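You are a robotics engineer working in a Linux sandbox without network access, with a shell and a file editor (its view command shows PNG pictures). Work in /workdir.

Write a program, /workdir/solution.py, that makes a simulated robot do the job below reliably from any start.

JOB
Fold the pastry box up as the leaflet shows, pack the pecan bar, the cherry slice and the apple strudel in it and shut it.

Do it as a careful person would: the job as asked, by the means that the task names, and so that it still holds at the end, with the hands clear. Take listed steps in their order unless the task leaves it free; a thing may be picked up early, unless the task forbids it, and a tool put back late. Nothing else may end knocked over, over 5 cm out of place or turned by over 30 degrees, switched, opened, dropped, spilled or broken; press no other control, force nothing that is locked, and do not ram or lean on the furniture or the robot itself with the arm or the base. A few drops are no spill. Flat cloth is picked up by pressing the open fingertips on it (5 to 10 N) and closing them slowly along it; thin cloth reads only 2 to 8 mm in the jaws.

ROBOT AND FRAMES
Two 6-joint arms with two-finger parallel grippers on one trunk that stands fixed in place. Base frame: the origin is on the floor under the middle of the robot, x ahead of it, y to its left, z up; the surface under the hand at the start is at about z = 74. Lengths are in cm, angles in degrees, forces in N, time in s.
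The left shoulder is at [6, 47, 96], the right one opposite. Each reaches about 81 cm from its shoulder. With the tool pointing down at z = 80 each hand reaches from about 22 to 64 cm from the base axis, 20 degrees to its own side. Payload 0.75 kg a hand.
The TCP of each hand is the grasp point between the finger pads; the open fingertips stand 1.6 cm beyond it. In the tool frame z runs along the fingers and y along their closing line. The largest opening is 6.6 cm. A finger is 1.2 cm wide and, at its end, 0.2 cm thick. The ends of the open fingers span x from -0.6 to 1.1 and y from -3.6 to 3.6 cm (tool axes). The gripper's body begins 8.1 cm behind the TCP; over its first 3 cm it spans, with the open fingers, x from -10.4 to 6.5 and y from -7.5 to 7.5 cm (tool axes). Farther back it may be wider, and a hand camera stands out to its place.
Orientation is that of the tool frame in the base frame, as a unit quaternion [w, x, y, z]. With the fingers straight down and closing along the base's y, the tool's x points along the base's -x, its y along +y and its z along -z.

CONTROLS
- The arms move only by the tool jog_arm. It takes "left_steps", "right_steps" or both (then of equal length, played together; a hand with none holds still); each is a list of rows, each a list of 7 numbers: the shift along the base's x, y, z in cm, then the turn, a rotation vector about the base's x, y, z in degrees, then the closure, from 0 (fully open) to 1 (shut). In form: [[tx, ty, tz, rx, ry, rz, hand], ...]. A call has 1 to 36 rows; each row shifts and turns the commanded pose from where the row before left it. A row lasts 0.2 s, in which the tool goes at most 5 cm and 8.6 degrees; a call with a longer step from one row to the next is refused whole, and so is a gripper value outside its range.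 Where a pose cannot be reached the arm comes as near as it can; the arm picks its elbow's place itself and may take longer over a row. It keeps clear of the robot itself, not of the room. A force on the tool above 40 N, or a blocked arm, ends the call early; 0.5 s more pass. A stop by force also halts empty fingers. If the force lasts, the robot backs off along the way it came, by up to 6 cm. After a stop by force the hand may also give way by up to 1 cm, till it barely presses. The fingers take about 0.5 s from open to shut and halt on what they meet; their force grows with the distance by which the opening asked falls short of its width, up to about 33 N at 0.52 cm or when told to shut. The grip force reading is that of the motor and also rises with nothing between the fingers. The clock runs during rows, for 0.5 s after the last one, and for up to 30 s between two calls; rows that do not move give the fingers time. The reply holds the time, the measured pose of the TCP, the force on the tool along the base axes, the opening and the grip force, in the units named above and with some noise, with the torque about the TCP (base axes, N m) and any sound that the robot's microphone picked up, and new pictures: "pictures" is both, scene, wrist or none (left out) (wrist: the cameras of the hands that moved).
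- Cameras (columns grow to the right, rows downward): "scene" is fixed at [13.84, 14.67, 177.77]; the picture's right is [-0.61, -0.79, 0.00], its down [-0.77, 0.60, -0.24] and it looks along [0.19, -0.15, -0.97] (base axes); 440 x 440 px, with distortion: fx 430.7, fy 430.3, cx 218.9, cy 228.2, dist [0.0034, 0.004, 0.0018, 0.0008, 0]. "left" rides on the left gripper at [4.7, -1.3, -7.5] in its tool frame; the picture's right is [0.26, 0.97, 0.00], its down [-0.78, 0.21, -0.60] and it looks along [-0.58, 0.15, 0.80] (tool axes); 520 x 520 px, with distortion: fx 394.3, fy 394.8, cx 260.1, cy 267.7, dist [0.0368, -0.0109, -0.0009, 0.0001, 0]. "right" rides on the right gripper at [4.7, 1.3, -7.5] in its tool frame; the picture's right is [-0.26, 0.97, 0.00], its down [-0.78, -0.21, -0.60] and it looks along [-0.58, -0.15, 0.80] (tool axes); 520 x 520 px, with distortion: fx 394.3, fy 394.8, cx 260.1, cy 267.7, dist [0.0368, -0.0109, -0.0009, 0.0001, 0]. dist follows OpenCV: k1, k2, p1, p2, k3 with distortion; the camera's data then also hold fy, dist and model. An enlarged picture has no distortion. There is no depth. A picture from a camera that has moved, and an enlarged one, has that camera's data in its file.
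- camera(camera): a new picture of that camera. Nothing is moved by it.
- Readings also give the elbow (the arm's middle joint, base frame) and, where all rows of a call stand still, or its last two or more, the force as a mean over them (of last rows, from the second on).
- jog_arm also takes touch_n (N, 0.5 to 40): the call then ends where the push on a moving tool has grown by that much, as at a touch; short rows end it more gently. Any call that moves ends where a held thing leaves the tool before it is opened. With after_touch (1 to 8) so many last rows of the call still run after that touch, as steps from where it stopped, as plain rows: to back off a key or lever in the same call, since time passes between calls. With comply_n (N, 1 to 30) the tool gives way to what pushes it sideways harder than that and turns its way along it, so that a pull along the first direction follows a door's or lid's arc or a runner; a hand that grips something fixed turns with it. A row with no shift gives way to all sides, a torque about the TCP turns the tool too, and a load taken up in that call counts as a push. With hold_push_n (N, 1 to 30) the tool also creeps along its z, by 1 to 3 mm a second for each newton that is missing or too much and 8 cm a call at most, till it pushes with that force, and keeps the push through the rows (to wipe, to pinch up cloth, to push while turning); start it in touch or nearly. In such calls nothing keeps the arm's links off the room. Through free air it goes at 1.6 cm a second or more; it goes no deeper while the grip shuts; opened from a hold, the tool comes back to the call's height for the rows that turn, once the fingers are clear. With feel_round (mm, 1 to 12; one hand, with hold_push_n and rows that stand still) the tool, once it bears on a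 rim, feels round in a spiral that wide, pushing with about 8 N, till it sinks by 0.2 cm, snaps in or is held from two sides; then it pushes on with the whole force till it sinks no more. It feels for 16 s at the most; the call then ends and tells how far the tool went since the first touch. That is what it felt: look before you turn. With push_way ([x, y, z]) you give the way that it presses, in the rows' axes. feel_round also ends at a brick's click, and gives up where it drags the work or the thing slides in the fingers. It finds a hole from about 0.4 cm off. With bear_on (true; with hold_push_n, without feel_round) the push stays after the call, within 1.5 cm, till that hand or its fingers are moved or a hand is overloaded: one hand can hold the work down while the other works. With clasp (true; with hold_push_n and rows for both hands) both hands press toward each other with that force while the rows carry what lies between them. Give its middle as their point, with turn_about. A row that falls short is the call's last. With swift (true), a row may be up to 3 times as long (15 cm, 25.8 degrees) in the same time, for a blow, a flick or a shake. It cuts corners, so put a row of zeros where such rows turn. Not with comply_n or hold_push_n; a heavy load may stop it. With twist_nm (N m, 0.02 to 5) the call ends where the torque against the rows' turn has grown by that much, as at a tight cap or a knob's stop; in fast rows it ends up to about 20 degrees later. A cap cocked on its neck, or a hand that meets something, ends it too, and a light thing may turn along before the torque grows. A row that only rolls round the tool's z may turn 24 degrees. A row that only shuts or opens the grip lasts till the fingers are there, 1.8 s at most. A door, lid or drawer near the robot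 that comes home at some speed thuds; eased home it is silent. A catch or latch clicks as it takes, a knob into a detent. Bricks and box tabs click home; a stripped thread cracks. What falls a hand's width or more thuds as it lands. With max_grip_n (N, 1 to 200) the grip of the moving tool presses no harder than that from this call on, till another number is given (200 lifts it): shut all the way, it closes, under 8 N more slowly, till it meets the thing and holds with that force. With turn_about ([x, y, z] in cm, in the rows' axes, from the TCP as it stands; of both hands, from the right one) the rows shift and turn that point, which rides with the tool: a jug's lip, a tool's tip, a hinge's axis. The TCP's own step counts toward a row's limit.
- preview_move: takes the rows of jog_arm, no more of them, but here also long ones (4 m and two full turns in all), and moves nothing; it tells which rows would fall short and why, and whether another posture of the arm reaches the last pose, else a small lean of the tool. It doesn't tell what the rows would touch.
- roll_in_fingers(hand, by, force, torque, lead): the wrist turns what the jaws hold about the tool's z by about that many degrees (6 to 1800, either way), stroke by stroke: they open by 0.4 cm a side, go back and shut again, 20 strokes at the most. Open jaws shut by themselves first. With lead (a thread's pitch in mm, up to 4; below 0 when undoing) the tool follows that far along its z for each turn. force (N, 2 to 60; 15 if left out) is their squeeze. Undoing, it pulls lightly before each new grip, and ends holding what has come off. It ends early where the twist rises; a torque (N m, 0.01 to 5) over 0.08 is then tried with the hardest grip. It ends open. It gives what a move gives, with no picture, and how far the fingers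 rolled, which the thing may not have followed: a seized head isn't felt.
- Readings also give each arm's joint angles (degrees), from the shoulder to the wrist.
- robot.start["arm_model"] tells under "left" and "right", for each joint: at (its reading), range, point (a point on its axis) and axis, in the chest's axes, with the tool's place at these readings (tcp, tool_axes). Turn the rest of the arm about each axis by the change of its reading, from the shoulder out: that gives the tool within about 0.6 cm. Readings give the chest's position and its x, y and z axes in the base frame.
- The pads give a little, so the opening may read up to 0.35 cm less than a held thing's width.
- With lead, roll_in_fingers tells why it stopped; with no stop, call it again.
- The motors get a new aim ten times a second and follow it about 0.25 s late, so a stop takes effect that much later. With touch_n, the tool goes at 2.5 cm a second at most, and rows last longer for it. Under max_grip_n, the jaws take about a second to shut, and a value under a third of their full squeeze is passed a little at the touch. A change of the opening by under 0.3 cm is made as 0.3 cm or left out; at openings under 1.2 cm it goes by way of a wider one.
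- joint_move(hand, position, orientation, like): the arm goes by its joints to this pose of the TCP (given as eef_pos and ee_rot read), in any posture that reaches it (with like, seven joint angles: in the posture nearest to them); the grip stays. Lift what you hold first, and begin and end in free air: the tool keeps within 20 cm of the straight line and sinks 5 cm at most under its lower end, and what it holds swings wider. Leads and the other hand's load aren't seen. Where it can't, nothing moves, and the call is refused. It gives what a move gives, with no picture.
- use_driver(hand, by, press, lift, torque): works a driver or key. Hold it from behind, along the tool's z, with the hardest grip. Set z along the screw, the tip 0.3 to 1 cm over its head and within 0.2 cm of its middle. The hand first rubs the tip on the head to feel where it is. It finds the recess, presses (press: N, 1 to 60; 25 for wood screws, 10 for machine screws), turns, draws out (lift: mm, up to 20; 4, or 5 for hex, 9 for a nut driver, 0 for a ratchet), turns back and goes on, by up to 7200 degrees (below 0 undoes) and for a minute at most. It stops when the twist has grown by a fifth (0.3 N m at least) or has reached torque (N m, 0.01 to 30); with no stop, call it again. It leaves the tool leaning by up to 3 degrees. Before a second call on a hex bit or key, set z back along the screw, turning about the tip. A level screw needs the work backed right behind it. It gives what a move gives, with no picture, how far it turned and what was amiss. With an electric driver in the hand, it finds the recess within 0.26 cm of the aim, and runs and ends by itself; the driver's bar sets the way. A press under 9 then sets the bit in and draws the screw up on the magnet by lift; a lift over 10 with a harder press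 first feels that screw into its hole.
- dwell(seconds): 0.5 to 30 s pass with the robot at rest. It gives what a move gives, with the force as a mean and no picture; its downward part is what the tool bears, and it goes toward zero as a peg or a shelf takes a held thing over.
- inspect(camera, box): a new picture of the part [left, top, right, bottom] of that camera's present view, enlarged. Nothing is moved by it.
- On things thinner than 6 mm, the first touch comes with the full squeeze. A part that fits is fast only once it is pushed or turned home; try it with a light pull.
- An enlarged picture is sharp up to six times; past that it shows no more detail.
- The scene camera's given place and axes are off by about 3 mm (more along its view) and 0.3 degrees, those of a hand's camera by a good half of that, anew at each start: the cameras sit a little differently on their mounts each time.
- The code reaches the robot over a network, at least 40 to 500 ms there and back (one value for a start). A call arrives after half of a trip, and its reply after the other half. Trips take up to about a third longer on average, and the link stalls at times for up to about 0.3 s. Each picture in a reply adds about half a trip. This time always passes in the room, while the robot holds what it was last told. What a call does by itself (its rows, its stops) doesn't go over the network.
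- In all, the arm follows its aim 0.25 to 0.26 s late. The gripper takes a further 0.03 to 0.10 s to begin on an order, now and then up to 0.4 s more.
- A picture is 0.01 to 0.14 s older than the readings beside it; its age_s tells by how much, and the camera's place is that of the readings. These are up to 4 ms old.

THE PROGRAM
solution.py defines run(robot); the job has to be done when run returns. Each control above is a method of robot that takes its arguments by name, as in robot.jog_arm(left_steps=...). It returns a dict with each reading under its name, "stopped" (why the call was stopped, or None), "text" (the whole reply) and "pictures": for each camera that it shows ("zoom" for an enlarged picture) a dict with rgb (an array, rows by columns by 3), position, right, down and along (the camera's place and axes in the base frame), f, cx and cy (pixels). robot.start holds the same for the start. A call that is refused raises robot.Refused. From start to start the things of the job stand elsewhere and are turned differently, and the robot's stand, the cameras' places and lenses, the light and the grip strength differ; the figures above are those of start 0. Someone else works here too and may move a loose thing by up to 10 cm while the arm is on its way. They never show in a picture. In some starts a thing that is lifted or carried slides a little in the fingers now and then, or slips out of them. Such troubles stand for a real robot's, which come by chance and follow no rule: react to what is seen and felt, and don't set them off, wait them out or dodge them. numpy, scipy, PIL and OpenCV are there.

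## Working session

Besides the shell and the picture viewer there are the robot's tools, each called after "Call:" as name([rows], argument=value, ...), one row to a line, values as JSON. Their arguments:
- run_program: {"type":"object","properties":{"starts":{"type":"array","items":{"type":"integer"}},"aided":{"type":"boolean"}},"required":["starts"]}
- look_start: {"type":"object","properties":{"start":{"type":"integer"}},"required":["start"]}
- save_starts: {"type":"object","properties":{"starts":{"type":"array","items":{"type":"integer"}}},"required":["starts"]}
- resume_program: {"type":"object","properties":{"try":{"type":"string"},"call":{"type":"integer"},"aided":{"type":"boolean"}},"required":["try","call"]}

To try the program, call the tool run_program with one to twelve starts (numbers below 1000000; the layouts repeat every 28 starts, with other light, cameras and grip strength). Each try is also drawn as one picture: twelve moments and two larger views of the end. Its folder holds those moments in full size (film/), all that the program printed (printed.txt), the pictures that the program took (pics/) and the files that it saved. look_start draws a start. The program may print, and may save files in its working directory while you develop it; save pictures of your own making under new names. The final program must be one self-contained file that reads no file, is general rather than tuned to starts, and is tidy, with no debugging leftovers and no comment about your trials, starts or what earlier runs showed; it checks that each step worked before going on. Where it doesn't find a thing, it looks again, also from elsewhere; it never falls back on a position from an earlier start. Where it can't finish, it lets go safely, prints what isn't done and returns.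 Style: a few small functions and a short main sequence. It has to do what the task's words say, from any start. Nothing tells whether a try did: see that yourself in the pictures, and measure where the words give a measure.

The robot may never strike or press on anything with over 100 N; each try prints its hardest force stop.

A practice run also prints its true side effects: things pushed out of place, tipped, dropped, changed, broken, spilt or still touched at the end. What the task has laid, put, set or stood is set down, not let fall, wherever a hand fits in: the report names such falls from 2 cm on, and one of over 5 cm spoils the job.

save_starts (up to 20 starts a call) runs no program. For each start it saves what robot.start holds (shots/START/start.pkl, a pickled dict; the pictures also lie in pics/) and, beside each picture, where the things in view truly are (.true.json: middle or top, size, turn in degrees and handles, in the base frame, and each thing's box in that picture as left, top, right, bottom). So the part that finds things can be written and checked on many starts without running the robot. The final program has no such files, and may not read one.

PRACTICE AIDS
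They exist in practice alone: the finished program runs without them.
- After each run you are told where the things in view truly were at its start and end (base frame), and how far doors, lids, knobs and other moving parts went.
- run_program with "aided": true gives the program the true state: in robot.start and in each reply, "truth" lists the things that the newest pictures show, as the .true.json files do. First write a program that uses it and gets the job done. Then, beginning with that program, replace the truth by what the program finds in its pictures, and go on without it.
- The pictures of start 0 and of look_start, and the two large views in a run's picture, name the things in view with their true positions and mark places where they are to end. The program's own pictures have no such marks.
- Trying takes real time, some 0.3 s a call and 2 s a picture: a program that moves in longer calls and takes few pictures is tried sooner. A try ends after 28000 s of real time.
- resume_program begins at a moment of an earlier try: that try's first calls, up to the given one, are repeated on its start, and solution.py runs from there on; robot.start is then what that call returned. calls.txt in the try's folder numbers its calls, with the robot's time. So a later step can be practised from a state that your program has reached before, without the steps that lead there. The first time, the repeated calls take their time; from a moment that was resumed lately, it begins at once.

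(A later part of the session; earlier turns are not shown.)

```bash
cd /workdir/dev; ls; wc -l src/*; cat b.sh; cat mall.py; cat src/78_main.py; cat src/90_dev.py
```

```text
b.sh
dry.py
e1.py
e2.py
e3.py
e4.py
e5.py
ed.py
k.py
kin.py
l.sh
last.sh
lay.py
lead.py
lib0.py
lk.sh
m1.py
mall.py
mk.sh
mont.py
off.py
ortho.py
pry.py
rep.py
rep2.py
res.py
resume.py
s.sh
src
src_old
t.py
tools.py
vis.py
wings.py
  125 src/10_geo.py
  316 src/20_vis.py
   52 src/25_pastry.py
  262 src/30_arm.py
  201 src/40_fold.py
  141 src/50_crease.py
  188 src/60_walls.py
   80 src/70_pack.py
   73 src/75_lid.py
   83 src/78_main.py
   74 src/90_dev.py
 1595 total
#!/bin/bash
# b.sh main.py [run checkpoint]: dev build
cd /workdir/dev; cat src/[1-7]*.py src/90_dev.py $1 > /workdir/solution.py
if [ -n "$2" ]; then python3 - "$2" "$3" >> /workdir/solution.py <<'P'
import sys,glob,base64,pickle
k=sys.argv[2]
f=sorted(glob.glob(f'/workdir/runs/{sys.argv[1]}*/'+('snaps.pkl' if k.isdigit() else f'ck_{k}.pkl')),key=len)[0]; b=open(f,'rb').read()
if k.isdigit(): b=pickle.loads(b)[int(k)]
print(f'RESUME={base64.b64encode(b)!r}'); print(f.split('/')[-2],'call',pickle.loads(b)['calls'],file=sys.stderr)
P
fi
python3 -m py_compile /workdir/solution.py
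def main(cell):
    cell.verbose=1
    for i,step in enumerate(STEPS):
        if i<getattr(cell,'stage',0): continue
        step(cell); cell.stage=i+1; cell.mark(step.__name__)
    cell.call('dwell',seconds=10); cell.call('camera',camera='scene')


# ---------------------------------------------------------------- the job
def get_bearings(cell):
    """Finds the blank and the tray; seeing the blank from several sides shows each arm's errors."""
    find_blank(cell)
    inspect(cell, cell.left, 0, 10, 30, -30)
    park(cell.left)
    inspect(cell, cell.right, 0, -5, 34)
    inspect(cell, cell.right, 0, -8, 24, 30)
    cell.tray = find_pastry(cell, 'cherry slice')
    park(cell.right)


def between_the_hands(cell):
    return clear_of_tray(cell, 21.5, [(39, y, -11) for y in np.arange(14.5, 22, 0.5)])


def fold_sides(cell):
    for _ in range(4):
        edge, pinch = cell.at(-12.9, 0, 0)[0], Pinch(cell, cell.left, 'left', 0, 4.5)
        shift = np.array([np.clip(edge, 28, 31) - edge, max(0, 15.5 - cell.box.p[1]), 0])
        if edge > 26 and pinch.room(pinch.side) > 8 or np.linalg.norm(shift) < 1:
            break
        slide(cell, shift)
        inspect(cell, cell.left, 0, 0, 32)
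    crease(cell, 'left', 0, 4.5, 134, 70)
    place_box(cell, between_the_hands(cell))
    crease(cell, 'right', 3, 4.5, 134, 70)


def fold_all_ears(cell):
    """The inner wall is raised a little first, while the hand that does it has room there."""
    crease(cell, 'inner', 0, 5.0, 100, 12)
    place_box(cell, between_the_hands(cell))
    inspect(cell, cell.left, 0, 9)
    fold_ears(cell, cell.left, cell.right, 'back')
    lift_off(cell.right)
    park(cell.right)
    fold_ears(cell, cell.right, cell.left, 'front')


def fold_front(cell):
    lift_front(cell)
    cell.mark('lifted')  #dev
    park(cell.right)
    lift_off(cell.left)
    place_box(cell, clear_of_tray(cell, 14, [(38.6, y, 0) for y in np.arange(10, 15, 0.5)]))
    cell.mark('placed')  #dev
    lock_front(cell)
    park(cell.right)


def crease_lid(cell):
    inspect(cell, cell.left, 0, 0)
    place_box(cell, clear_of_tray(cell, 11.5, [(41.5, y, 8 - 2 * y) for y in np.arange(4, 11, 0.5)]), 10)
    crease(cell, 'flap', 0, 3.7, 170, 89)
    for wing in WING:
        crease(cell, wing, 23, 3.7, 150, 83)
    park(cell.left)


def pack_pastries(cell):
    inspect(cell, cell.right, 0, 0)
    for name in LANES:
        pack(cell, name)


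def shut_box(cell):
    inspect(cell, cell.right, 0, 0)
    park(cell.right)
    inspect(cell, cell.left, 0, 22, 34)
    shut_lid(cell)
    park(cell.right)
    for name in ('back', 'lid', 'flap', *WING):
        cell.expect(name, 88, 6)
    cell.doubt(0.5, 2)
    for veer in (0, -40):
        inspect(cell, cell.left, 0, 0, 32, veer, maybe=[{'lid': 70}, {'back': 75, 'lid': 60}, {'back': 55, 'lid': 50}])
    park(cell.left)


STEPS = (get_bearings, fold_sides, fold_all_ears, fold_front, crease_lid, pack_pastries, shut_box)
TN={'front':'front wall','top':'wall top','inner':'inner wall','back':'back wall','lid':'lid','flap':'lid flap','left':'left side','right':'right side','left wing':'left lid wing','right wing':'right lid wing'}
SHORT={n:''.join(w[0] for w in n.split()).upper() if ' ' in n else n for n in NAMES}
def take_truth(s):
    for t in s.reply.get('truth') or []: s.truth[t['name'].replace('pastry box ','')]=t
def true_angles(s): return {n:s.truth[TN.get(n,n)]['now'] for n in CREASES if TN.get(n,n) in s.truth}
LAST={}
def moved(t,every):
    now=np.array([*t['centre'][:2],t['yaw']/3])
    if not every and np.abs(now-LAST.get('@',0)).max()<0.45: return ''
    LAST['@']=now; return f" @{t['centre'][0]},{t['centre'][1]},{t['yaw']:.0f}"
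def state(s,every=False):
    try: return state0(s,every)
    finally: LAST.update(true_angles(s))
def state0(s,every):
    t=s.truth.get('pastry box')
    return (' '.join(f'{SHORT[n]}={a:.1f}' for n,a in true_angles(s).items() if abs(a)>2.5 and (every or abs(a-LAST.get(n,0))>0.25))+moved(t,every)+(f" z{t['centre'][2]} tilt{t['tilt']}" if t['tilt'] or t['centre'][2]>74.25 else '')) if t else ''
def trace(s,arm,force=False):
    r=s.reply; extra=[l[:160] for l in r['text'].split('\n') if not any(l.startswith(k) for k in ('stops so','time_s','left_','right_','chest','left joints','right joints','pictures','truth'))]
    if s.verbose or force or extra or r['stopped']:
        (p,R),(p0,R0)=arm.pose(),arm.goal(); B=s.box.R
        v=lambda a,n:','.join(f'{x:.{n}f}' for x in a)
        log(f"{s.calls}{arm.hand[0]}",v(B.T@(p+R@fingertip()-s.box.p),1),'e'+v(B.T@(p-p0),1),'F'+v(B.T@arm.read('contact_force'),0),*(['M'+v(B.T@arm.read('torque'),1),'r'+v(B.T@rvec(R@R0.T),1)] if s.verbose>1 else []),f"w{arm.read('opening'):.2f}/{arm.read('grip_force'):.0f}",NOTE.pop() if NOTE else '',state(s),(r['stopped'] or '')[:90],*extra)
NOTE=[]
def compare(s,tag):
    ta=true_angles(s); t=s.truth.get('pastry box'); yaw=atand(s.box.R[1,0],s.box.R[0,0])
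    log(f'{s.calls:3d}  ',tag,('err '+str(np.array([*(s.box.p[:2]-t['centre'][:2]),yaw-t['yaw']]).round(1))) if t else f'box {s.box.p[:2]} {yaw:.1f}',' '.join(f"{SHORT[n]}={a:.0f}±{s.spread(n):.0f}"+(f'({ta[n]:.0f})' if n in ta else '') for n,a in s.box.angles.items() if n!='base' and (s.spread(n)>1.5 or abs(a-ta.get(n,0))>1.5)))
def overlay(v,box,col=(0,0,255)):
    im=v.rgb.copy(); uv=v.linearised(box,box.p)[0]
    for (x,y) in uv: cv2.circle(im,(int(x*4+.5),int(y*4+.5)),4,col,-1,cv2.LINE_AA,2)
    return im
def shot(s,view,box,quality):
    n=len(s.shots); s.shots.append(s.calls)
    cv2.imwrite(f'fit_{s.calls:04d}.jpg',overlay(view,box)[...,::-1])
def snapshot(s):
    d={k:v for k,v in s.__dict__.items() if k not in('robot','reply','left','right','box')}
    d['box']=(s.box.p,s.box.R,s.box.angles)
    for h in('left','right'): d[h]={k:v for k,v in getattr(s,h).__dict__.items() if k!='cell'}
    return d
def mark(s,name):
    log(f'==== {name} call {s.calls} t={s.reply["time_s"]}',state(s,True)); pickle.dump(snapshot(s),open(f'ck_{name}.pkl','wb'))
SNAPS={}
REPLIES={}
def snap(s):
    SNAPS[s.calls]=pickle.dumps(snapshot(s))
    REPLIES[s.calls]={**{k:v for k,v in s.reply.items() if k not in ('pictures','text','arm_model')},'sent':{h:getattr(s,h).sent for h in ('left','right')}}
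def restore(s,d):
    s.box=Box(*d.pop('box'))
    for h in('left','right'): getattr(s,h).__dict__.update(d.pop(h))
    s.__dict__.update(d); s.take_truth()
def zoom(s,P=None,half=14):
    p=s.reply['pictures'].get('scene') if 0 else getattr(s,'scene_cam',None)
    if p is None:
        p=s.call('camera',camera='scene')['pictures']['scene']; p=s.scene_cam={k:v for k,v in p.items() if k!='rgb'}
    P=s.at(0,0,2) if P is None else P
    Q=(P-p['position'])@np.column_stack([p['right'],p['down'],p['along']]); u=p['f']*Q[:2]/Q[2]+[p['cx'],p['cy']]
    w=half*p['f']/Q[2]; u=np.clip(u,w,440-w)
    r=s.call('inspect',camera='scene',box=[int(x) for x in (u[0]-w,u[1]-w,u[0]+w,u[1]+w)])
    cv2.imwrite(f'fit_{s.calls:04d}.jpg',r['pictures']['zoom']['rgb'][...,::-1])
for f in (snap,take_truth,trace,compare,shot,mark,zoom): setattr(Cell,f.__name__,f)
class HOOK:
    cell=None
    def pastry(name,view,middle,yaw):
        t=HOOK.cell.truth.get(name); im=view.rgb.copy()
        cv2.polylines(im,[np.int32(view.pixels(middle+np.array([(1.95,5,0),(1.95,-5,0),(-1.95,-5,0),(-1.95,5,0)])@Rz(yaw).T))],True,(0,0,255))
        cv2.imwrite(f'fit_{HOOK.cell.calls:04d}.jpg',im[...,::-1])
        return t and f"err {(middle-t['centre'])[:2].round(1)} {(yaw-t['yaw']+90)%180-90:.0f} z{t['centre'][2]} tilt{t['tilt']}"
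def run(robot):
    cell=HOOK.cell=Cell(robot)
    if 'RESUME' in globals():
        import base64; restore(cell,pickle.loads(base64.b64decode(RESUME)))
    try: main(cell)
    except Exception: log(traceback.format_exc()[-900:])
    pickle.dump(SNAPS,open('snaps.pkl','wb')); pickle.dump(REPLIES,open('replies.pkl','wb'))
    log('==== end call',cell.calls,'t',cell.reply['time_s'],state(cell,True))
```

```bash
cd /workdir/dev; cat src/30_arm.py
```

```text
# ---------------------------------------------------------------- the arms
OPEN = 6.6
FRICTION = np.array([0.08, 0.68, 0.38, 0.15, 0.2, 0.15])
GIVE = np.array([0.7, 0.19, 0.19, 0.9, 0.13, 2.0])


class Arm:
    """Moves one hand in true poses: makes up for its joints' offsets, sag and friction."""

    def __init__(self, cell, hand):
        self.cell, self.hand = cell, hand
        self.errors = np.zeros(12)
        self.grip = 0.0
        self.forget_aim()

    def read(self, name):
        return np.array(self.cell.reply[f'{self.hand}_{name}'], float)

    def read_pose(self):
        return self.read('eef_pos'), Rotation.from_quat(np.roll(self.read('ee_rot'), -1)).as_matrix()

    def read_joints(self):
        return ik(self.hand, *self.read_pose())

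    def forget_aim(self):
        """After a stop the robot holds the hand where it is, by an aim that can only be guessed."""
        self.q, self.load, self.way, self.trim = self.read_joints(), np.zeros(3), np.zeros(6), np.zeros(6)
        self.sent, self.guessed = self.aim(self.q), True

    def true(self, q):
        p, R = fk(self.hand, q + self.errors[:6])
        return p + self.errors[6:9], R

    def pose(self):
        return self.true(self.read_joints())

    def tip(self):
        """Where the point between the fingertips is, in the box's frame."""
        p, R = self.pose()
        return self.cell.in_box_frame(p + R @ fingertip())

    def goal(self):
        return self.true(self.q)

    def joints(self, p, R):
        return ik(self.hand, p - self.errors[6:9], R) - self.errors[:6]

    def leeway(self, *poses):
        return min(leeway(self.joints(p, R)) for p, R in poses)

    def aim(self, q):
        """The pose to ask for so that the joints come to rest at q, pushing with the load."""
        self.way = np.clip(self.way + (q - self.q) / 0.2, -1, 1)
        self.q = q
        elbow, _, tcp, _ = chain(self.hand, q)
        sag = np.zeros(6)
        sag[1:3] = -0.023 * np.hypot(*(tcp - SHOULDER[self.hand])[:2]), -0.012 * np.hypot(*(tcp - elbow)[:2])
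        push = GIVE * (self.load @ jacobian(self.hand, q)[3:]) * 1.8 / np.pi if self.load.any() else 0
        return fk(self.hand, np.clip(q + sag + push + FRICTION * self.way + self.trim, *LIMITS.T))

    def rows(self, q):
        p, R = self.aim(q)
        shift, spin = p - self.sent[0], rvec(R @ self.sent[1].T)
        n = int(max(np.linalg.norm(shift) / 4.9, np.linalg.norm(spin) / 8.5)) + 1
        self.sent = p, R
        return [[float(x) for x in (*shift / n, *spin / n, self.grip)]] * n

    def follow(self, poses, step=3.0, turn=6.0, rest=0, **options):
        """Straight through the poses; a pose may have a new opening as its third entry."""
        path, (p, R), grip = [], self.goal(), self.grip
        for pose in poses:
            shift, spin = pose[0] - p, rvec(pose[1] @ R.T)
            new_grip = float(np.clip(1 - pose[2] / OPEN, 0, 1)) if len(pose) > 2 else grip
            n = int(max(np.linalg.norm(shift) / step, np.linalg.norm(spin) / turn)) + 1
            path += [(self.joints(p + t * shift, rv(t * spin) @ R), grip + t * (new_grip - grip))
                     for t in np.arange(1, n + 1) / n]
            p, R, grip = pose[0], pose[1], new_grip
        return self.play(path + path[-1:] * rest, **options)

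    def play(self, path, load=None, **options):
        """Runs (joints, grip) pairs while the load goes to a new one. Tells whether the arm got through."""
        if min(leeway(q) for q, _ in path) < -1:
            raise Trouble(f'the {self.hand} hand cannot reach')
        loads = np.linspace(self.load, self.load if load is None else load, len(path) + 1)[1:]
        rows = []
        for (q, self.grip), self.load in zip(path, loads):
            rows += self.rows(q)
        for start in range(0, len(rows), 36):
            reply = self.cell.call('jog_arm', **{self.hand + '_steps': rows[start:start + 36]}, pictures='none', **options)
            self.cell.trace(self)  #dev
            if reply['stopped'] or 'out of reach' in reply['text']:
                self.forget_aim()
                if reply['stopped']:
                    self.other().recover()
                return False
        return True

    def has_room(self, poses, load):
        """Whether the robot's body and its other arm let the hand go through the poses and push with the load."""
        probe = copy.copy(self)
        rows = [row for pose in poses for row in probe.rows(self.joints(*pose))]
        probe.load = load
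        reply = self.cell.call('preview_move', **{self.hand + '_steps': rows + probe.rows(probe.q)})
        log('   room', reply['text'][:150])  #dev
        return 'fall short' not in reply['text']

    def other(self):
        return self.cell.left if self.hand == 'right' else self.cell.right

    def recover(self):
        """A stop takes the aim from both arms: takes up this one's push again."""
        load = self.load
        self.forget_aim()
        if load.any():
            self.push(load)

    def move(self, p, R, **options):
        return self.follow([(p, R)], **options)

    def swing(self, p, R):
        """A long way through free air, the wrist going round the way that its joints allow."""
        self.wake()
        start, end = self.q, self.joints(p, R)
        p0 = self.goal()[0]
        n = int(max(np.linalg.norm(p - p0) / 3.2, np.abs(end - start)[[0, 3, 4, 5]].sum() / 7)) + 1
        path = []
        for t in np.arange(1, n + 1) / n:
            q = start + t * (end - start)
            straight = self.joints(p0 + t * (p - p0), self.true(q)[1])
            path.append((straight if leeway(straight) > 0 else q, self.grip))
        return self.play(path)

    def settle(self, within=0.15, tries=3):
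        """Takes out what the hand is still off its goal, in free air."""
        self.wake()
        for _ in range(tries):
            (p, R), (p0, R0) = self.pose(), self.goal()
            if np.linalg.norm(p - p0) < within and np.linalg.norm(rvec(R @ R0.T)) < 4 * within:
                break
            miss = self.q - self.read_joints()
            wrong = np.abs(miss) > 0.06
            self.trim = np.clip(self.trim + np.where(miss * self.way > 0.5 * np.abs(miss), miss, 0.4 * miss) * wrong, -1.5, 1.5)
            self.way = np.where(wrong, np.sign(miss), self.way)
            self.play([(self.q, self.grip)])

    def set_opening(self, opening, rest=2, **options):
        self.grip = float(np.clip(1 - opening / OPEN, 0, 1))
        return self.play([(self.q, self.grip)] * (1 + rest), **options)

    def push(self, load):
        """Stays where it is and pushes with this force."""
        return self.play([(self.q, self.grip)] * (1 + int(np.linalg.norm(load - self.load) / 4)), load=load)

    def firmer(self, force):
        """The load that brings the downward push that is felt nearer to this force."""
        down = 0.65 * (force - self.read('contact_force')[2]) - self.load[2]
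        return np.array([*self.load[:2], -np.clip(down, force - 9, force + 12)])

    def wake(self):
        """In free air, replaces an aim that is guessed, or that the robot has cut short, by a known one."""
        if not self.guessed and np.linalg.norm(self.pose()[0] - self.goal()[0]) < 1.2:
            return
        self.trim = np.zeros(6)
        p, R = self.aim(self.q)
        self.cell.call('joint_move', hand=self.hand, position=p.tolist(),
                       orientation=np.roll(Rotation.from_matrix(R).as_quat(), 1).tolist())
        self.sent, self.guessed = (p, R), False

    def view(self, held=None):
        """A new picture from this hand's camera, placed where the camera truly is. held: corners of what it holds."""
        picture = self.cell.call('camera', camera=self.hand)['pictures'][self.hand]
        (p0, R0), (p, R) = self.read_pose(), self.pose()
        eye = p + R @ (R0.T @ (picture['position'] - p0) + self.errors[9:])
        axes = R @ R0.T @ np.column_stack([picture['right'], picture['down'], picture['along']])
        fingers = [finger_corners(side, self.read('opening')) @ R.T + p for side in (-1, 1)]
        return View(picture, eye, axes, fingers + ([] if held is None else [held]))


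class Cell:
    """The robot, and one estimate (a Kalman filter) of both arms' errors and the box's state."""
    ERRORS = {'left': slice(0, 12), 'right': slice(12, 24)}
    BOX = 24

    def __init__(self, robot):
        self.robot, self.reply, self.clicks = robot, robot.start, 0
        self.wood = self.tray = None
        self.calls, self.truth, self.verbose, self.shots = 0, {}, 0, []  #dev
        self.take_truth()  #dev
        self.left, self.right = Arm(self, 'left'), Arm(self, 'right')
        self.box = Box([40, 12, TABLE], np.eye(3))
        arm = [1, 0.6, 0.6, 2.8, 2.5, 2.8, 0.6, 0.4, 0.3, 0.15, 0.15, 0.15]
        self.cov = np.diag(np.array(arm * 2 + [9, 9, 25] + [0.1] * len(CREASES)) ** 2)

    def call(self, name, **arguments):
        try:
            reply = getattr(self.robot, name)(**arguments)
        except self.robot.Refused as refusal:
            raise Trouble(f'{name} was refused: {refusal}')
        self.reply = {**self.reply, **reply}
        self.clicks += 'click' in reply['text']
        self.calls += 1; self.take_truth(); self.snap()  #dev
        return reply

    def doubt(self, shift=0.0, turn=0.0, **creases):
        """Notes that the box may have been moved, and its creases bent, by about so much."""
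        spread = [shift, shift, turn] + [creases.get(name.replace(' ', '_'), 0) for name in CREASES]
        self.cov[self.BOX:, self.BOX:] += np.diag(np.square(spread))

    def expect(self, name, angle, spread):
        """Notes where a crease should be now."""
        i = self.BOX + 3 + CREASES.index(name)
        self.cov[i] = self.cov[:, i] = 0
        self.box.angles[name], self.cov[i, i] = angle, spread ** 2

    def spread(self, name):
        return np.sqrt(self.cov.diagonal()[self.BOX + 3 + CREASES.index(name)])

    def look(self, arm, maybe=(), reach=0, turn=0, held=None):
        """Fits the box to a picture from the hand's camera. Tells whether it was found there.

        maybe lists other angles that its creases may have. With reach and turn it is sought
        that far from where it was thought to be."""
        view = arm.view(held)
        p, R = arm.pose()
        cov, found = self.cov.copy(), []
        if reach:
            place = slice(self.BOX, self.BOX + 3)
            cov[place] = cov[:, place] = 0
            cov[place, place] = np.diag(np.square([2.5, 2.5, 6]))
        places = candidates(view, self.box, reach, turn) if reach else [self.box]
        for box in [place.bent(angles) for place in places for angles in ({}, *maybe)]:
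            A = np.zeros((6 + len(CREASES), len(cov)))
            A[:6, self.ERRORS[arm.hand]] = -np.hstack(
                [jacobian(arm.hand, arm.read_joints()), np.eye(6)[:, 3:], np.vstack([0 * R, R])])
            A[3:5, self.BOX:self.BOX + 2] = np.eye(2)
            A[:6, self.BOX + 2] = [*UP, *np.cross(UP, p - box.p) * np.pi / 180]
            A[6:, self.BOX + 3:] = np.eye(len(CREASES))
            prior = A @ cov @ A.T + np.diag(np.square([0.25] * 3 + [0.06] * 3 + [0.3] * len(CREASES)))
            found.append((*fit(view, box, p, prior), box, A, prior))
        score, step, posterior, quality, box, A, prior = max(found, key=lambda f: f[0])
        self.shot(view, box.stepped(step, p), quality)  #dev
        if quality < 0.38:
            log('   look FAILED', round(quality, 2), view.scores)  #dev
            return False
        self.box, self.cov = box, cov
        gain = self.cov @ A.T @ np.linalg.inv(prior)
        change = gain @ step
        self.cov = self.cov - gain @ (prior - posterior) @ gain.T
        for other in (self.left, self.right):
            other.errors += change[self.ERRORS[other.hand]]
        x, y, yaw, *angles = change[self.BOX:]
        self.box = self.box.stepped(np.array([0, 0, yaw, x, y, 0, *angles]), self.box.p)
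        self.compare(f'look{len(self.shots) - 1} q={quality:.2f} {round(score)} {view.scores} step {step[:6].round(1)}')  #dev
        return True

    def at(self, *xyz):
        return self.box.point(xyz)

    def in_box_frame(self, point):
        return (point - self.box.p) @ self.box.R
```

```bash
cd /workdir/dev; cat src/40_fold.py src/50_crease.py
```

```text
# ---------------------------------------------------------------- looking and travelling
SAFE = TABLE + 14
AHEAD, LEFT = np.eye(3)[:2]


def travel(arm, p, R, height=SAFE):
    """Up, across and down to the pose."""
    p0, R0 = arm.goal()
    if p0[2] < height - 1:
        arm.move(np.array([*p0[:2], height]), R0)
    arm.swing(np.array([*p[:2], max(p[2], height)]), R)
    if p[2] < height:
        arm.move(p, R)


def homeward(arm, point):
    return unit((SHOULDER[arm.hand] - point) * [1, 1, 0])


def leaning(arm, point, closing, toward, tilt):
    """Tool axes: leaning by tilt toward a direction, the hand's camera on the side of its shoulder."""
    R = frame(-UP * cosd(tilt) - toward * sind(tilt), closing)
    return R if np.cross(R[:, 1], -UP) @ homeward(arm, point) > 0 else R @ Rz(180)


def easiest(arm, choices, poses, ease=16):
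    """The first choice whose poses are reached with ease, or else the one that comes nearest to that."""
    rooms = [min(ease, arm.leeway(*[pose[:2] for pose in poses(choice)])) for choice in choices]
    if max(rooms) < 1:
        raise Trouble(f'the {arm.hand} hand cannot reach')
    return choices[int(np.argmax(rooms))]


def posture(arm, points, closing, toward=None, least=0):
    """The most upright tool axes with which the fingertips reach all the points with ease."""
    toward = homeward(arm, points[0]) if toward is None else toward
    choices = [leaning(arm, points[0], closing, toward, tilt) for tilt in range(least, 50, 2)]
    return easiest(arm, choices, lambda R: [put(fingertip(), p + z * UP, R) for p in points for z in (0, 9)])


def overlook(point, heading, distance, lean=15):
    """A pose from which the hand's camera, turned toward heading, has the point in its clear middle."""
    R = Rz(heading) @ Ry(lean) @ frame(-UP, LEFT)
    p, R = put(np.array([4.7, 0, -7.5]) + distance * unit([-0.45, 0, 0.89]), point, R)
    return p + UP * max(0, TABLE + 11 - p[2]), R


def survey(arm, point, distance=30, veer=0):
    """Takes the open hand to where its camera has a good view of the point."""
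    heading = atand(*-homeward(arm, point)[1::-1]) + veer
    views = [overlook(point, heading, distance, lean) for lean in range(15, -36, -3)]
    travel(arm, *easiest(arm, views, lambda pose: [pose], 15))
    if arm.read('opening') < OPEN - 0.4:
        arm.set_opening(OPEN)


def park(arm):
    place = np.array([30, 34 if arm.hand == 'left' else -34, TABLE + 28])
    travel(arm, place, leaning(arm, place, LEFT, AHEAD, 0))


def find_blank(cell):
    arm = cell.left
    for place, heading in (((40, 20), -10), ((38, 22), -60), ((45, 10), 20)):
        travel(arm, *overlook([*place, TABLE], heading, 42))
        if cell.look(arm, reach=22, turn=60):
            return
    raise Trouble('the blank was not found')


def locate(cell, arm, maybe=()):
    """Updates the box from where the hand is. If it is not where it was, seeks it; then tells False."""
    cell.doubt(0.1, 0.2)
    if cell.look(arm, maybe):
        return True
    for veer in (0, -35, 35):
        survey(arm, cell.at(0, 3, 0), 38, veer)
        if cell.look(arm, maybe, reach=13, turn=32):
            return False
    raise Trouble('the box was lost from sight')


def inspect(cell, arm, x, y, distance=28, veer=0, maybe=()):
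    """Looks at this part of the box."""
    for _ in range(3):
        survey(arm, cell.at(x, y, 2), distance, veer)
        if locate(cell, arm, maybe):
            return
    raise Trouble('the box cannot be made out')


def see_pastry(cell, name, point, distance):
    point = np.array([*point[:2], TABLE + 1.6])
    survey(cell.right, point, distance)
    view = cell.right.view()
    if cell.wood is None:
        cell.wood = np.median(tints(view)[view.clear > 0], 0)
    return spot(view, cell.wood, name, point, distance / 2)


def find_pastry(cell, name, near=None):
    """Its middle and turn, seen from right above: first near the given place, then all over the table."""
    wide = [(place, 44) for place in ((43, -24), (36, -12), (53, -16), (35, -36), (53, -35), cell.box.p)]
    for point, distance in wide if near is None else [(near, 28)] + wide:
        found = see_pastry(cell, name, point, distance)
        if found and (distance > 28 or np.linalg.norm(found[0][:2] - point[:2]) > 4):
            found = see_pastry(cell, name, found[0], 28)
        if found:
            return found
    raise Trouble(f'the {name} was not found')


# ---------------------------------------------------------------- moving and holding the box
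def press_on(arm, point, R, force):
    """Sets the shut fingertips on the point and pushes down."""
    travel(arm, *put(fingertip(), point + 8 * UP, R), height=TABLE + 11)
    arm.set_opening(0.2, max_grip_n=SQUEEZE)
    arm.move(*put(fingertip(), point + UP, R), step=1.5)
    arm.settle(0.25)
    arm.move(*put(fingertip(), point, R), step=0.4)
    arm.push(-force * UP)


def lift_off(arm, height=9):
    arm.push(np.zeros(3))
    p, R = arm.goal()
    arm.move(p + height * UP, R, step=1.5)


def clear_of_tray(cell, front, places):
    """The first of the places (x, y, yaw) at which the box, reaching this far to its front, is off the tray."""
    middle, turn = cell.tray
    tray = middle + np.array([(a, b, 0) for a in range(-12, 13) for b in range(-8, 9)]) @ Rz(turn).T
    for x, y, yaw in places:
        X, Y, _ = ((tray - [x, y, 0]) @ Rz(yaw)).T
        if not ((np.abs(X) < 13) & (Y > -front)).any():
            break
    return Box([x, y, TABLE], Rz(yaw), cell.box.angles)


def slide(cell, shift):
    """Drags the flat blank with a fingertip."""
    arm, start = cell.left, cell.at(0, 8, THICK) + 2 * unit(shift)
    R = posture(arm, [start, start + shift], LEFT)
    press_on(arm, start, R, 10)
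    arm.move(*put(fingertip(), start + shift, R), step=0.8, load=-10 * UP + 3 * unit(shift))
    lift_off(arm)
    cell.box.p += shift
    cell.doubt(1.5, 6)


def carry(cell, goal):
    """Takes the box by its left side and slides it to the goal."""
    arm, box, held = cell.left, cell.box, [-11.2, 3, THICK / 2]
    start, end = box.point(held, 'left'), goal.bent({'left': 88}).point(held, 'left')
    turn = goal.R @ box.R.T
    choices = [leaning(arm, start, box.R[:, 0], box.R[:, 1], tilt) for tilt in range(0, 44, 2)]
    R = easiest(arm, choices, lambda R: [put(fingertip(), point + z * UP, S) for z in (0, 9)
                                         for point, S in ((start, R), (end, turn @ R))])
    travel(arm, *put(fingertip(), start + 8 * UP, R))
    arm.follow([(*put(fingertip(), start + 3 * UP, R), 4), put(fingertip(), start, R)], step=1)
    arm.set_opening(0, 3, max_grip_n=15)
    arm.move(*put(fingertip(), start + 0.4 * UP, R))
    arm.move(*put(fingertip(), end + 0.3 * UP, turn @ R), step=1, turn=2.5, rest=1)
    p, S = arm.goal()
    arm.set_opening(4)
    lift_off(arm)
    box.R = S @ R.T @ box.R
    box.p += (p + S @ fingertip() - box.bent({'left': 88}).point(held, 'left')) * [1, 1, 0]
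    cell.doubt(1, 3, left=2)


def place_box(cell, goal, look_at=0):
    for _ in range(4):
        if np.linalg.norm(cell.box.p - goal.p) < 1.2 and abs(cell.box.yaw() - goal.yaw()) < 4:
            return
        carry(cell, goal)
        inspect(cell, cell.left, 0, look_at, 30)
    raise Trouble('the box does not come to where it is needed')


def pin(cell, holder):
    """Holds the base down, from the hand's own end of the box. Gives the place, in the box's frame."""
    s = 1 if holder.hand == 'left' else -1
    point = cell.at(0, 6 * s, THICK)
    toward = unit(s * cell.box.R[:, 1] + homeward(holder, point))
    press_on(holder, point, posture(holder, [point], cell.box.R[:, 0], toward, 28), 22)
    return cell.in_box_frame(point)


def hold(cell, holder, arm, y):
    """One hand holds the base down; the other then looks at its work."""
    for _ in range(3):
        place = pin(cell, holder)
        inspect(cell, arm, 0, y)
        if np.linalg.norm(holder.tip() - place) < 2.5:
            return
        lift_off(holder)
    raise Trouble('the box cannot be held down')


# ---------------------------------------------------------------- creasing a panel that lies on the table
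PRESS, BITE, SQUEEZE, ROCK = 24.0, 16.0, 11.0, 44.0


def rest_angle(peak):
    """Where a crease springs back to after it was bent this far."""
    return 0.62 * max(0, peak - 12)


class Pinch:
    """One fingertip stands on the card inside a crease; the other takes the panel's edge and,
    as the hand rocks inward and shuts, carries it up and over."""

    def __init__(self, cell, arm, name, along, width):
        self.cell, self.arm, self.name, self.along, self.width = cell, arm, name, along, width
        self.aim()
        self.side = max((1, -1), key=self.room)

    def aim(self):
        parent, point, axis, _ = PANELS['top' if self.name == 'inner' else self.name]
        box = self.cell.box
        self.angle = angle = box.angles[self.name]
        self.out = box.R @ np.cross(UP, [*axis, 0])
        self.inset = min(OPEN - 0.45 - self.width * cosd(max(0, angle - 8)) - angle / 150, 0.85 * self.width)
        self.anchor = box.point([*(point + np.abs(axis) * self.along), THICK], parent) - self.inset * self.out

    def room(self, side):
        self.side = side
        return self.arm.leeway(self.pose(0, OPEN, 6), self.lookout(),
                               *[self.pose(tilt, opening) for tilt in np.linspace(0, ROCK, 9) for opening in (1, OPEN)])

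    def pose(self, tilt, opening, lift=0.0):
        R = rv(tilt * np.cross(self.out, UP)) @ frame(-UP, self.side * self.out)
        return put(fingertip(-self.side, opening), self.anchor + lift * UP, R)

    def lookout(self):
        """A pose from which the camera sees the panel and the card inside it."""
        p, R = self.pose(15, OPEN, 11)
        return p - 5 * self.out, R

    def opening_for(self, angle, tilt):
        """The opening at which the outer finger has the panel at this angle."""
        r = np.linspace(0, self.width, 200)
        u = r * cosd(angle) + THICK / 2 * sind(angle) + self.inset
        z = r * sind(angle) - THICK / 2 * (cosd(angle) + 1)
        across, up = u * cosd(tilt) + z * sind(tilt), z * cosd(tilt) - u * sind(tilt)
        return (across - 0.05 * up)[up >= 0].max(initial=0.4)

    def planted(self):
        p, R = self.arm.pose()
        return p + R @ fingertip(-self.side, self.arm.read('opening'))

    def rock(self, tilt, opening, asked, squeeze=SQUEEZE, rest=2):
        """Turns about the planted fingertip, keeping up its push, and gives the new opening."""
        load = self.arm.firmer(PRESS)
        if not self.arm.follow([(*self.pose(tilt, opening), asked)], turn=2, rest=rest, load=load, max_grip_n=squeeze):
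            self.arm.push(load)
        return self.arm.read('opening')

    def plant(self, gap):
        """Stands the inner fingertip on the card, the outer one off the table by gap degrees. Gives the tilt."""
        arm, tilt, axis = self.arm, 1.0, np.cross(self.out, UP)
        arm.wake()
        arm.follow([self.pose(tilt, OPEN, 6), self.pose(tilt, OPEN, 0.8)], step=1.6)
        arm.settle()
        arm.move(*self.pose(tilt, OPEN), step=0.4)
        arm.push(-PRESS * UP)
        on_one = arm.read('torque') @ axis
        while self.angle < 22 and tilt > -7:
            tilt -= 0.7
            arm.move(*self.pose(tilt, OPEN), rest=1)
            if arm.read('torque') @ axis > on_one + 0.8:
                tilt += gap
                break
        arm.move(*self.pose(tilt, OPEN), rest=2, load=-PRESS * (UP + 0.25 * self.out))
        return tilt

    def pry(self, tilt):
        """Bites the edge of a low panel and rocks till it slips. Gives the tilt and the angle reached."""
        level, reached, squeeze = tilt, 0, BITE if self.angle < 3.5 else SQUEEZE
        opening = self.rock(tilt, 6.1, 4.0, squeeze, rest=5)
        while tilt < ROCK - 5 and opening > 4.4:
            reached = self.angle + (tilt - level + 3) * 6.1 / self.width
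            tilt += 6
            opening = self.rock(tilt, opening - 0.1, 4.0, squeeze, rest=1)
        return tilt, reached

    def close(self, tilt, peak):
        """Shuts the fingers on a raised panel, rocking inward. Gives the tilt and the angle reached."""
        opening = asked = self.arm.read('opening')
        for _ in range(24):
            goal = self.opening_for(92 + (peak - 92) * tilt / ROCK, tilt)
            if opening > asked + 0.25 or opening < goal + 0.2:
                if tilt >= ROCK:
                    break
                tilt = min(ROCK, tilt + 7)
                goal = self.opening_for(92 + (peak - 92) * tilt / ROCK, tilt)
            asked = max(goal - 0.1, opening - 0.7)
            NOTE.append(f'a{tilt:.0f} ask{asked:.1f} goal{goal:.1f}')  #dev
            opening = self.rock(tilt, opening - 0.2, asked)
        return tilt, peak

    def fold(self, peak, gap):
        """Gives the angle at which the panel should stay. The tip leaves the card upright, or it may take it along."""
        arm, tilt = self.arm, self.plant(gap)
        first = self.planted()
        tilt, reached = self.pry(tilt) if self.angle < 30 else (tilt, 0)
        if self.angle > 12 and not reached:
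            tilt, reached = self.close(tilt, peak)
        arm.grip = 1 - arm.read('opening') / OPEN
        arm.follow([(*self.pose(tilt, OPEN), OPEN)], step=0.3, rest=2, load=-0.6 * PRESS * UP)
        arm.move(*self.pose(8, OPEN), turn=5, rest=1, load=-8 * UP)
        self.cell.box.p += (self.planted() - first) * [1, 1, 0]
        arm.push(np.zeros(3))
        arm.move(*self.pose(8, OPEN, 6))
        return max(self.angle, rest_angle(reached))


def crease(cell, name, along, width, peak, enough):
    """The left hand folds a panel over, as often as it takes till it stays at enough degrees."""
    arm = cell.left
    for gap in (0.35, 0.35, 0.1, 0.6) * 3:
        if cell.box.angles[name] >= enough:
            return
        pinch = Pinch(cell, arm, name, along, width)
        travel(arm, *pinch.lookout(), height=TABLE + 11)
        if arm.grip:
            arm.set_opening(OPEN, 1)
        if not locate(cell, arm):
            continue
        pinch.aim()
        angle = pinch.fold(peak, gap)
        log('   expect', name, round(angle))  #dev
        cell.doubt(0.8, 2.5)
        cell.expect(name, angle, 8 + angle / 6)
        inspect(cell, arm, *cell.in_box_frame(pinch.anchor - 3 * pinch.out)[:2], 30, maybe=[{name: pinch.angle}])
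        if angle > 60:
            peak = min(180, peak + np.clip((enough + 2 - cell.box.angles[name]) / 0.62, 0, 8))
    raise Trouble(f'the {name} panel does not stay up')
```

```bash
cd /workdir/dev; cat src/60_walls.py
```

```text
# ---------------------------------------------------------------- the ears and the front wall
def fold_ear(cell, arm, name):
    """One finger sweeps the ear half way in; the other then pinches it flat against the side.

    Tells whether both layers of card were felt between the fingers."""
    sx, sy = np.sign(PANELS[name][3][0])
    out, end = sx * cell.box.R[:, 0], sy * cell.box.R[:, 1]
    corner = cell.at(8.4 * sx, 8.6 * sy, 0)

    def poses(R, stations):
        return [(*put(fingertip(), corner + (inner + outer) / 2 * out + beyond * end + z * UP, R), outer - inner)
                for inner, outer, beyond, z in stations]
    sweep = [(x - 5.6, x, y, 1.2) for x, y in ((3, 3.7), (0.3, 3.7), (-1.4, 3.7), (-2.6, 2.9), (-3.4, 1.4), (-3.5, -0.6))]
    change = [(-8.8, -3.2, 4.2, 1.6), (-1.7, 3.9, 5.4, 2)]
    pinch = [(-1.7, 3.4, 2.6, 2), (-2.7, 2.4, 0.6, 2), (-2.7, 2.4, -1.2, 2), (-2.4, 1.1, -2.8, 2), (-0.6, 0.6, -2.8, 2)]
    choices = [rv(-aside * cell.box.R[:, 1]) @ leaning(arm, corner, out, end, tilt)
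               for aside in (0, 4, 8, 12) for tilt in range(26, 44, 2)]
    R = easiest(arm, choices, lambda R: poses(R, sweep + change + pinch), 10)
    p = poses(R, sweep)[0][0]
    travel(arm, p + 6 * UP, R, height=TABLE + 9)
    arm.set_opening(5.6, 0, max_grip_n=SQUEEZE)
    arm.move(p + UP, R, step=1.5)
    arm.settle(0.25)
    arm.follow(poses(R, sweep), step=0.8, rest=1)
    arm.follow(poses(R, change), step=1.5)
    arm.follow(poses(R, pinch[:3]), step=0.8)
    arm.follow(poses(R, pinch[3:]), step=0.25)
    arm.set_opening(0, 4)
    felt = arm.read('opening')
    log('felt', name, felt)  #dev
    arm.follow(poses(R, [(-3, 1.4, -2.8, 2)]), step=0.25, rest=1)
    arm.follow(poses(R, [(-3.2, 2.4, 3, 2), (-3.2, 2.4, 4, 8)]), step=1.2)
    cell.expect(name, 92, 12)
    cell.doubt(0.3, 1.5, **{PANELS[name][0]: 3})
    return 0.45 < felt < 1.2


def fold_ears(cell, arm, holder, end):
    """Folds both ears at one end in. The holder stays on the base."""
    y = 9 if end == 'back' else -9
    hold(cell, holder, arm, y)
    for name in (f'left {end} ear', f'right {end} ear'):
        for _ in range(3):
            fold_ear(cell, arm, name)
            inspect(cell, arm, 0, y, maybe=[{name: 10}, {name: 50}])
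            if cell.box.angles[name] > 78:
                break
        else:
            raise Trouble(f'the {name} does not stay in')


# Angles of the front, its top and its inner wall; the hand's tilt; Y of the finger behind the wall.
LIFT = ((20, 11, 50, 32, -19), (45, 10, 48, 30, -17), (66, 9, 46, 30, -14), (77, 12, 60, 30, -11))
ROLL = ((60, 5, 22, 30, -16), (76, 6, 26, 30, -13), (84, 8, 38, 30, -11.3), (84, 10, 58, 30, -10.5),
        (83, 12, 84, 30, -10.1), (84, 22, 112, 25, -9.5), (88, 38, 124, 13, -9.2), (90, 58, 116, 4, -9.2))


def roll_poses(arm, box, stages):
    """Two poses that bring the leading finger to the inner wall, then those that roll the wall over."""
    X, Y, _ = box.R.T
    if box.angles['front'] < 20:
        low = box.point([3, -18.4, 0], 'inner') * [1, 1, 0] + (TABLE + 0.7) * UP
        stations = [(low + ahead * Y + up * UP, 33, 0.3) for ahead, up in ((-1.3, 6), (-1.3, 0), (-0.3, 0), (1.1, 1.3))]
    else:
        stations = [(box.point([3, -17.6, -off], 'inner') + up * UP, 30, 5) for off, up in ((2.5, 4), (1.5, 0))]
    for front, top, inner, tilt, behind in stages:
        tip = box.bent({'front': front, 'top': top, 'inner': inner}).point([3, -17.6, 0], 'inner')
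        stations.append((tip, tilt, np.clip(((tip - box.p) @ Y - behind) / cosd(tilt), 0.3, 6)))

    def poses(upright):
        lead = fingertip(np.sign(upright[:, 1] @ Y), 1) * [0, 1, 0]
        return [(*put(fingertip() + opening * lead, tip, rv(tilt * X) @ upright), opening)
                for tip, tilt, opening in stations]
    return poses(easiest(arm, [leaning(arm, box.p, Y, -X, aside) for aside in range(0, 28, 2)], poses, 8))


def reach_front(arm, above, near):
    travel(arm, *above[:2], height=TABLE + 11)
    arm.set_opening(above[2], 1, max_grip_n=200)
    arm.follow([near], step=1)
    arm.settle(0.2)


def lift_front(cell):
    """Bends the front up by its inner wall, so that it stays about half way."""
    arm = cell.right
    for _ in range(3):
        above, low, touching, lifting, *rising = roll_poses(arm, cell.box, LIFT)
        reach_front(arm, above, low)
        arm.follow([touching], step=0.5)
        arm.follow([lifting], step=0.5, load=3 * cell.box.R[:, 1])
        arm.follow(rising, step=0.5, turn=2)
        arm.follow([rising[1], (rising[1][0] + 2 * UP - 4 * cell.box.R[:, 1], rising[1][1])], step=1, load=np.zeros(3))
        flat = dict(cell.box.angles)
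        for name, angle, spread in (('front', 42, 10), ('top', 6, 5), ('inner', 35, 10)):
            cell.expect(name, angle, spread)
        cell.doubt(0.3, 1.5)
        inspect(cell, arm, 0, -11, 28, 25, maybe=[flat])
        if cell.box.angles['front'] >= 20:
            return
    raise Trouble('the front wall does not come up')


def roll_front(arm, poses):
    """Rolls the inner wall over the ears and pinches the double wall. Tells whether that came together."""
    above, near, *rising, flat, sloping, steep, upright = poses
    reach_front(arm, above, near)
    arm.follow(rising, step=0.5, turn=2)
    way = -UP - 0.2 * arm.cell.box.R[:, 1]
    arm.follow([flat], step=0.3, load=10 * way)
    for force in np.minimum(30, np.arange(16, 66, 2)):
        if not 3.3 < arm.tip()[2] < 5.8 or not arm.follow([flat], rest=6, load=force * way):
            break
    if arm.tip()[2] > 3.5:
        return False
    arm.follow([sloping], step=0.3, turn=2, load=-8 * UP)
    arm.follow([steep, upright], step=0.3, turn=2, load=-8 * UP)
    arm.set_opening(0, 4)
    return 0.5 < arm.read('opening') < 1.3


def press_ridge(arm, point, R, forces, done):
    """Pushes on the wall's top with these forces in turn till done, or till the fingertips slip off it."""
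    arm.move(*put(fingertip(), point + 1.2 * UP, R), step=1, rest=1)
    arm.settle()
    arm.move(*put(fingertip(), point, R), step=0.3)
    for force in forces:
        if done() or arm.tip()[2] < 4.45 or not arm.move(*arm.goal(), rest=5, load=arm.firmer(force)):
            break
    lift_off(arm, 2.5)


def tab_axes(cell, aside, tilt):
    """Tool axes that lean over the left side, between the robot's body and the right hand."""
    toward = cell.box.R @ [-sind(aside), cosd(aside), 0]
    return frame(-UP * cosd(tilt) - toward * sind(tilt), -toward)


def press_tabs(cell):
    """The left hand presses the wall's top till the tabs click into their slots, and then presses it flat."""
    arm, holder, Y, clicks = cell.left, cell.right, cell.box.R[:, 1], cell.clicks
    ridge = cell.at(-6.2, holder.tip()[1] + 0.25, 5.1)
    choices = [tab_axes(cell, *lean) for lean in ((74, 41), (74, 38), (74, 44), (66, 36), (82, 45), (60, 33), (60, 44))]
    lift_off(arm, 7)
    arm.swing(*put(fingertip(), ridge + 2 * UP - 9 * choices[-1][:, 2], choices[-1]))
    for R in choices:
        if arm.has_room([put(fingertip(), ridge + z * UP, R) for z in (1.5, 0)], -50 * UP):
            break
    for squeeze in (8, 2):
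        if holder.read('grip_force') > 12:
            holder.set_opening(0, 3, max_grip_n=squeeze)
    for inward in (0, -0.3, 0.3, 0, -0.6, 0.6):
        press_ridge(arm, ridge + inward * Y, R, (10, 18, 24, 27, 29, 31, 31, 31, 31), lambda: cell.clicks > clicks)
        if cell.clicks > clicks:
            cell.mark('clicked')  #dev
            holder.push(np.zeros(3))
            holder.set_opening(3)
            press_ridge(arm, ridge + inward * Y, R, (10, 18, 24, 28, 31, 31, 31, 31, 31), lambda: False)
            break
    arm.move(*put(fingertip(), ridge + 4 * UP - 9 * R[:, 2], R))
    return cell.clicks > clicks


def lock_front(cell):
    """Rolls the front wall over the ears and locks its tabs."""
    arm = cell.right
    for _ in range(3):
        hold(cell, cell.left, arm, -9)
        poses = roll_poses(arm, cell.box, ROLL)
        if roll_front(arm, poses) and press_tabs(cell):
            lift_off(arm)
            cell.doubt(0.6, 2)
            for name in ('front', 'top', 'inner', 'left', 'right', 'left front ear', 'right front ear'):
                cell.expect(name, 89, 1)
            return
        if not cell.left.load.any():
            pin(cell, cell.left)
        arm.follow(poses[-4:1:-1], step=0.5, turn=3, load=np.zeros(3), max_grip_n=200)
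        lift_off(arm, 6)
        lift_off(cell.left)
        park(cell.left)
        cell.doubt(0.6, 2, left=4, right=4)
        for name, angle in (('front', 50), ('top', 25), ('inner', 65)):
            cell.expect(name, angle, 15)
        inspect(cell, arm, 0, -9, 28, 25, maybe=[{'front': 88, 'top': 30, 'inner': 110}])
    raise Trouble('the tabs of the front wall do not lock')
```

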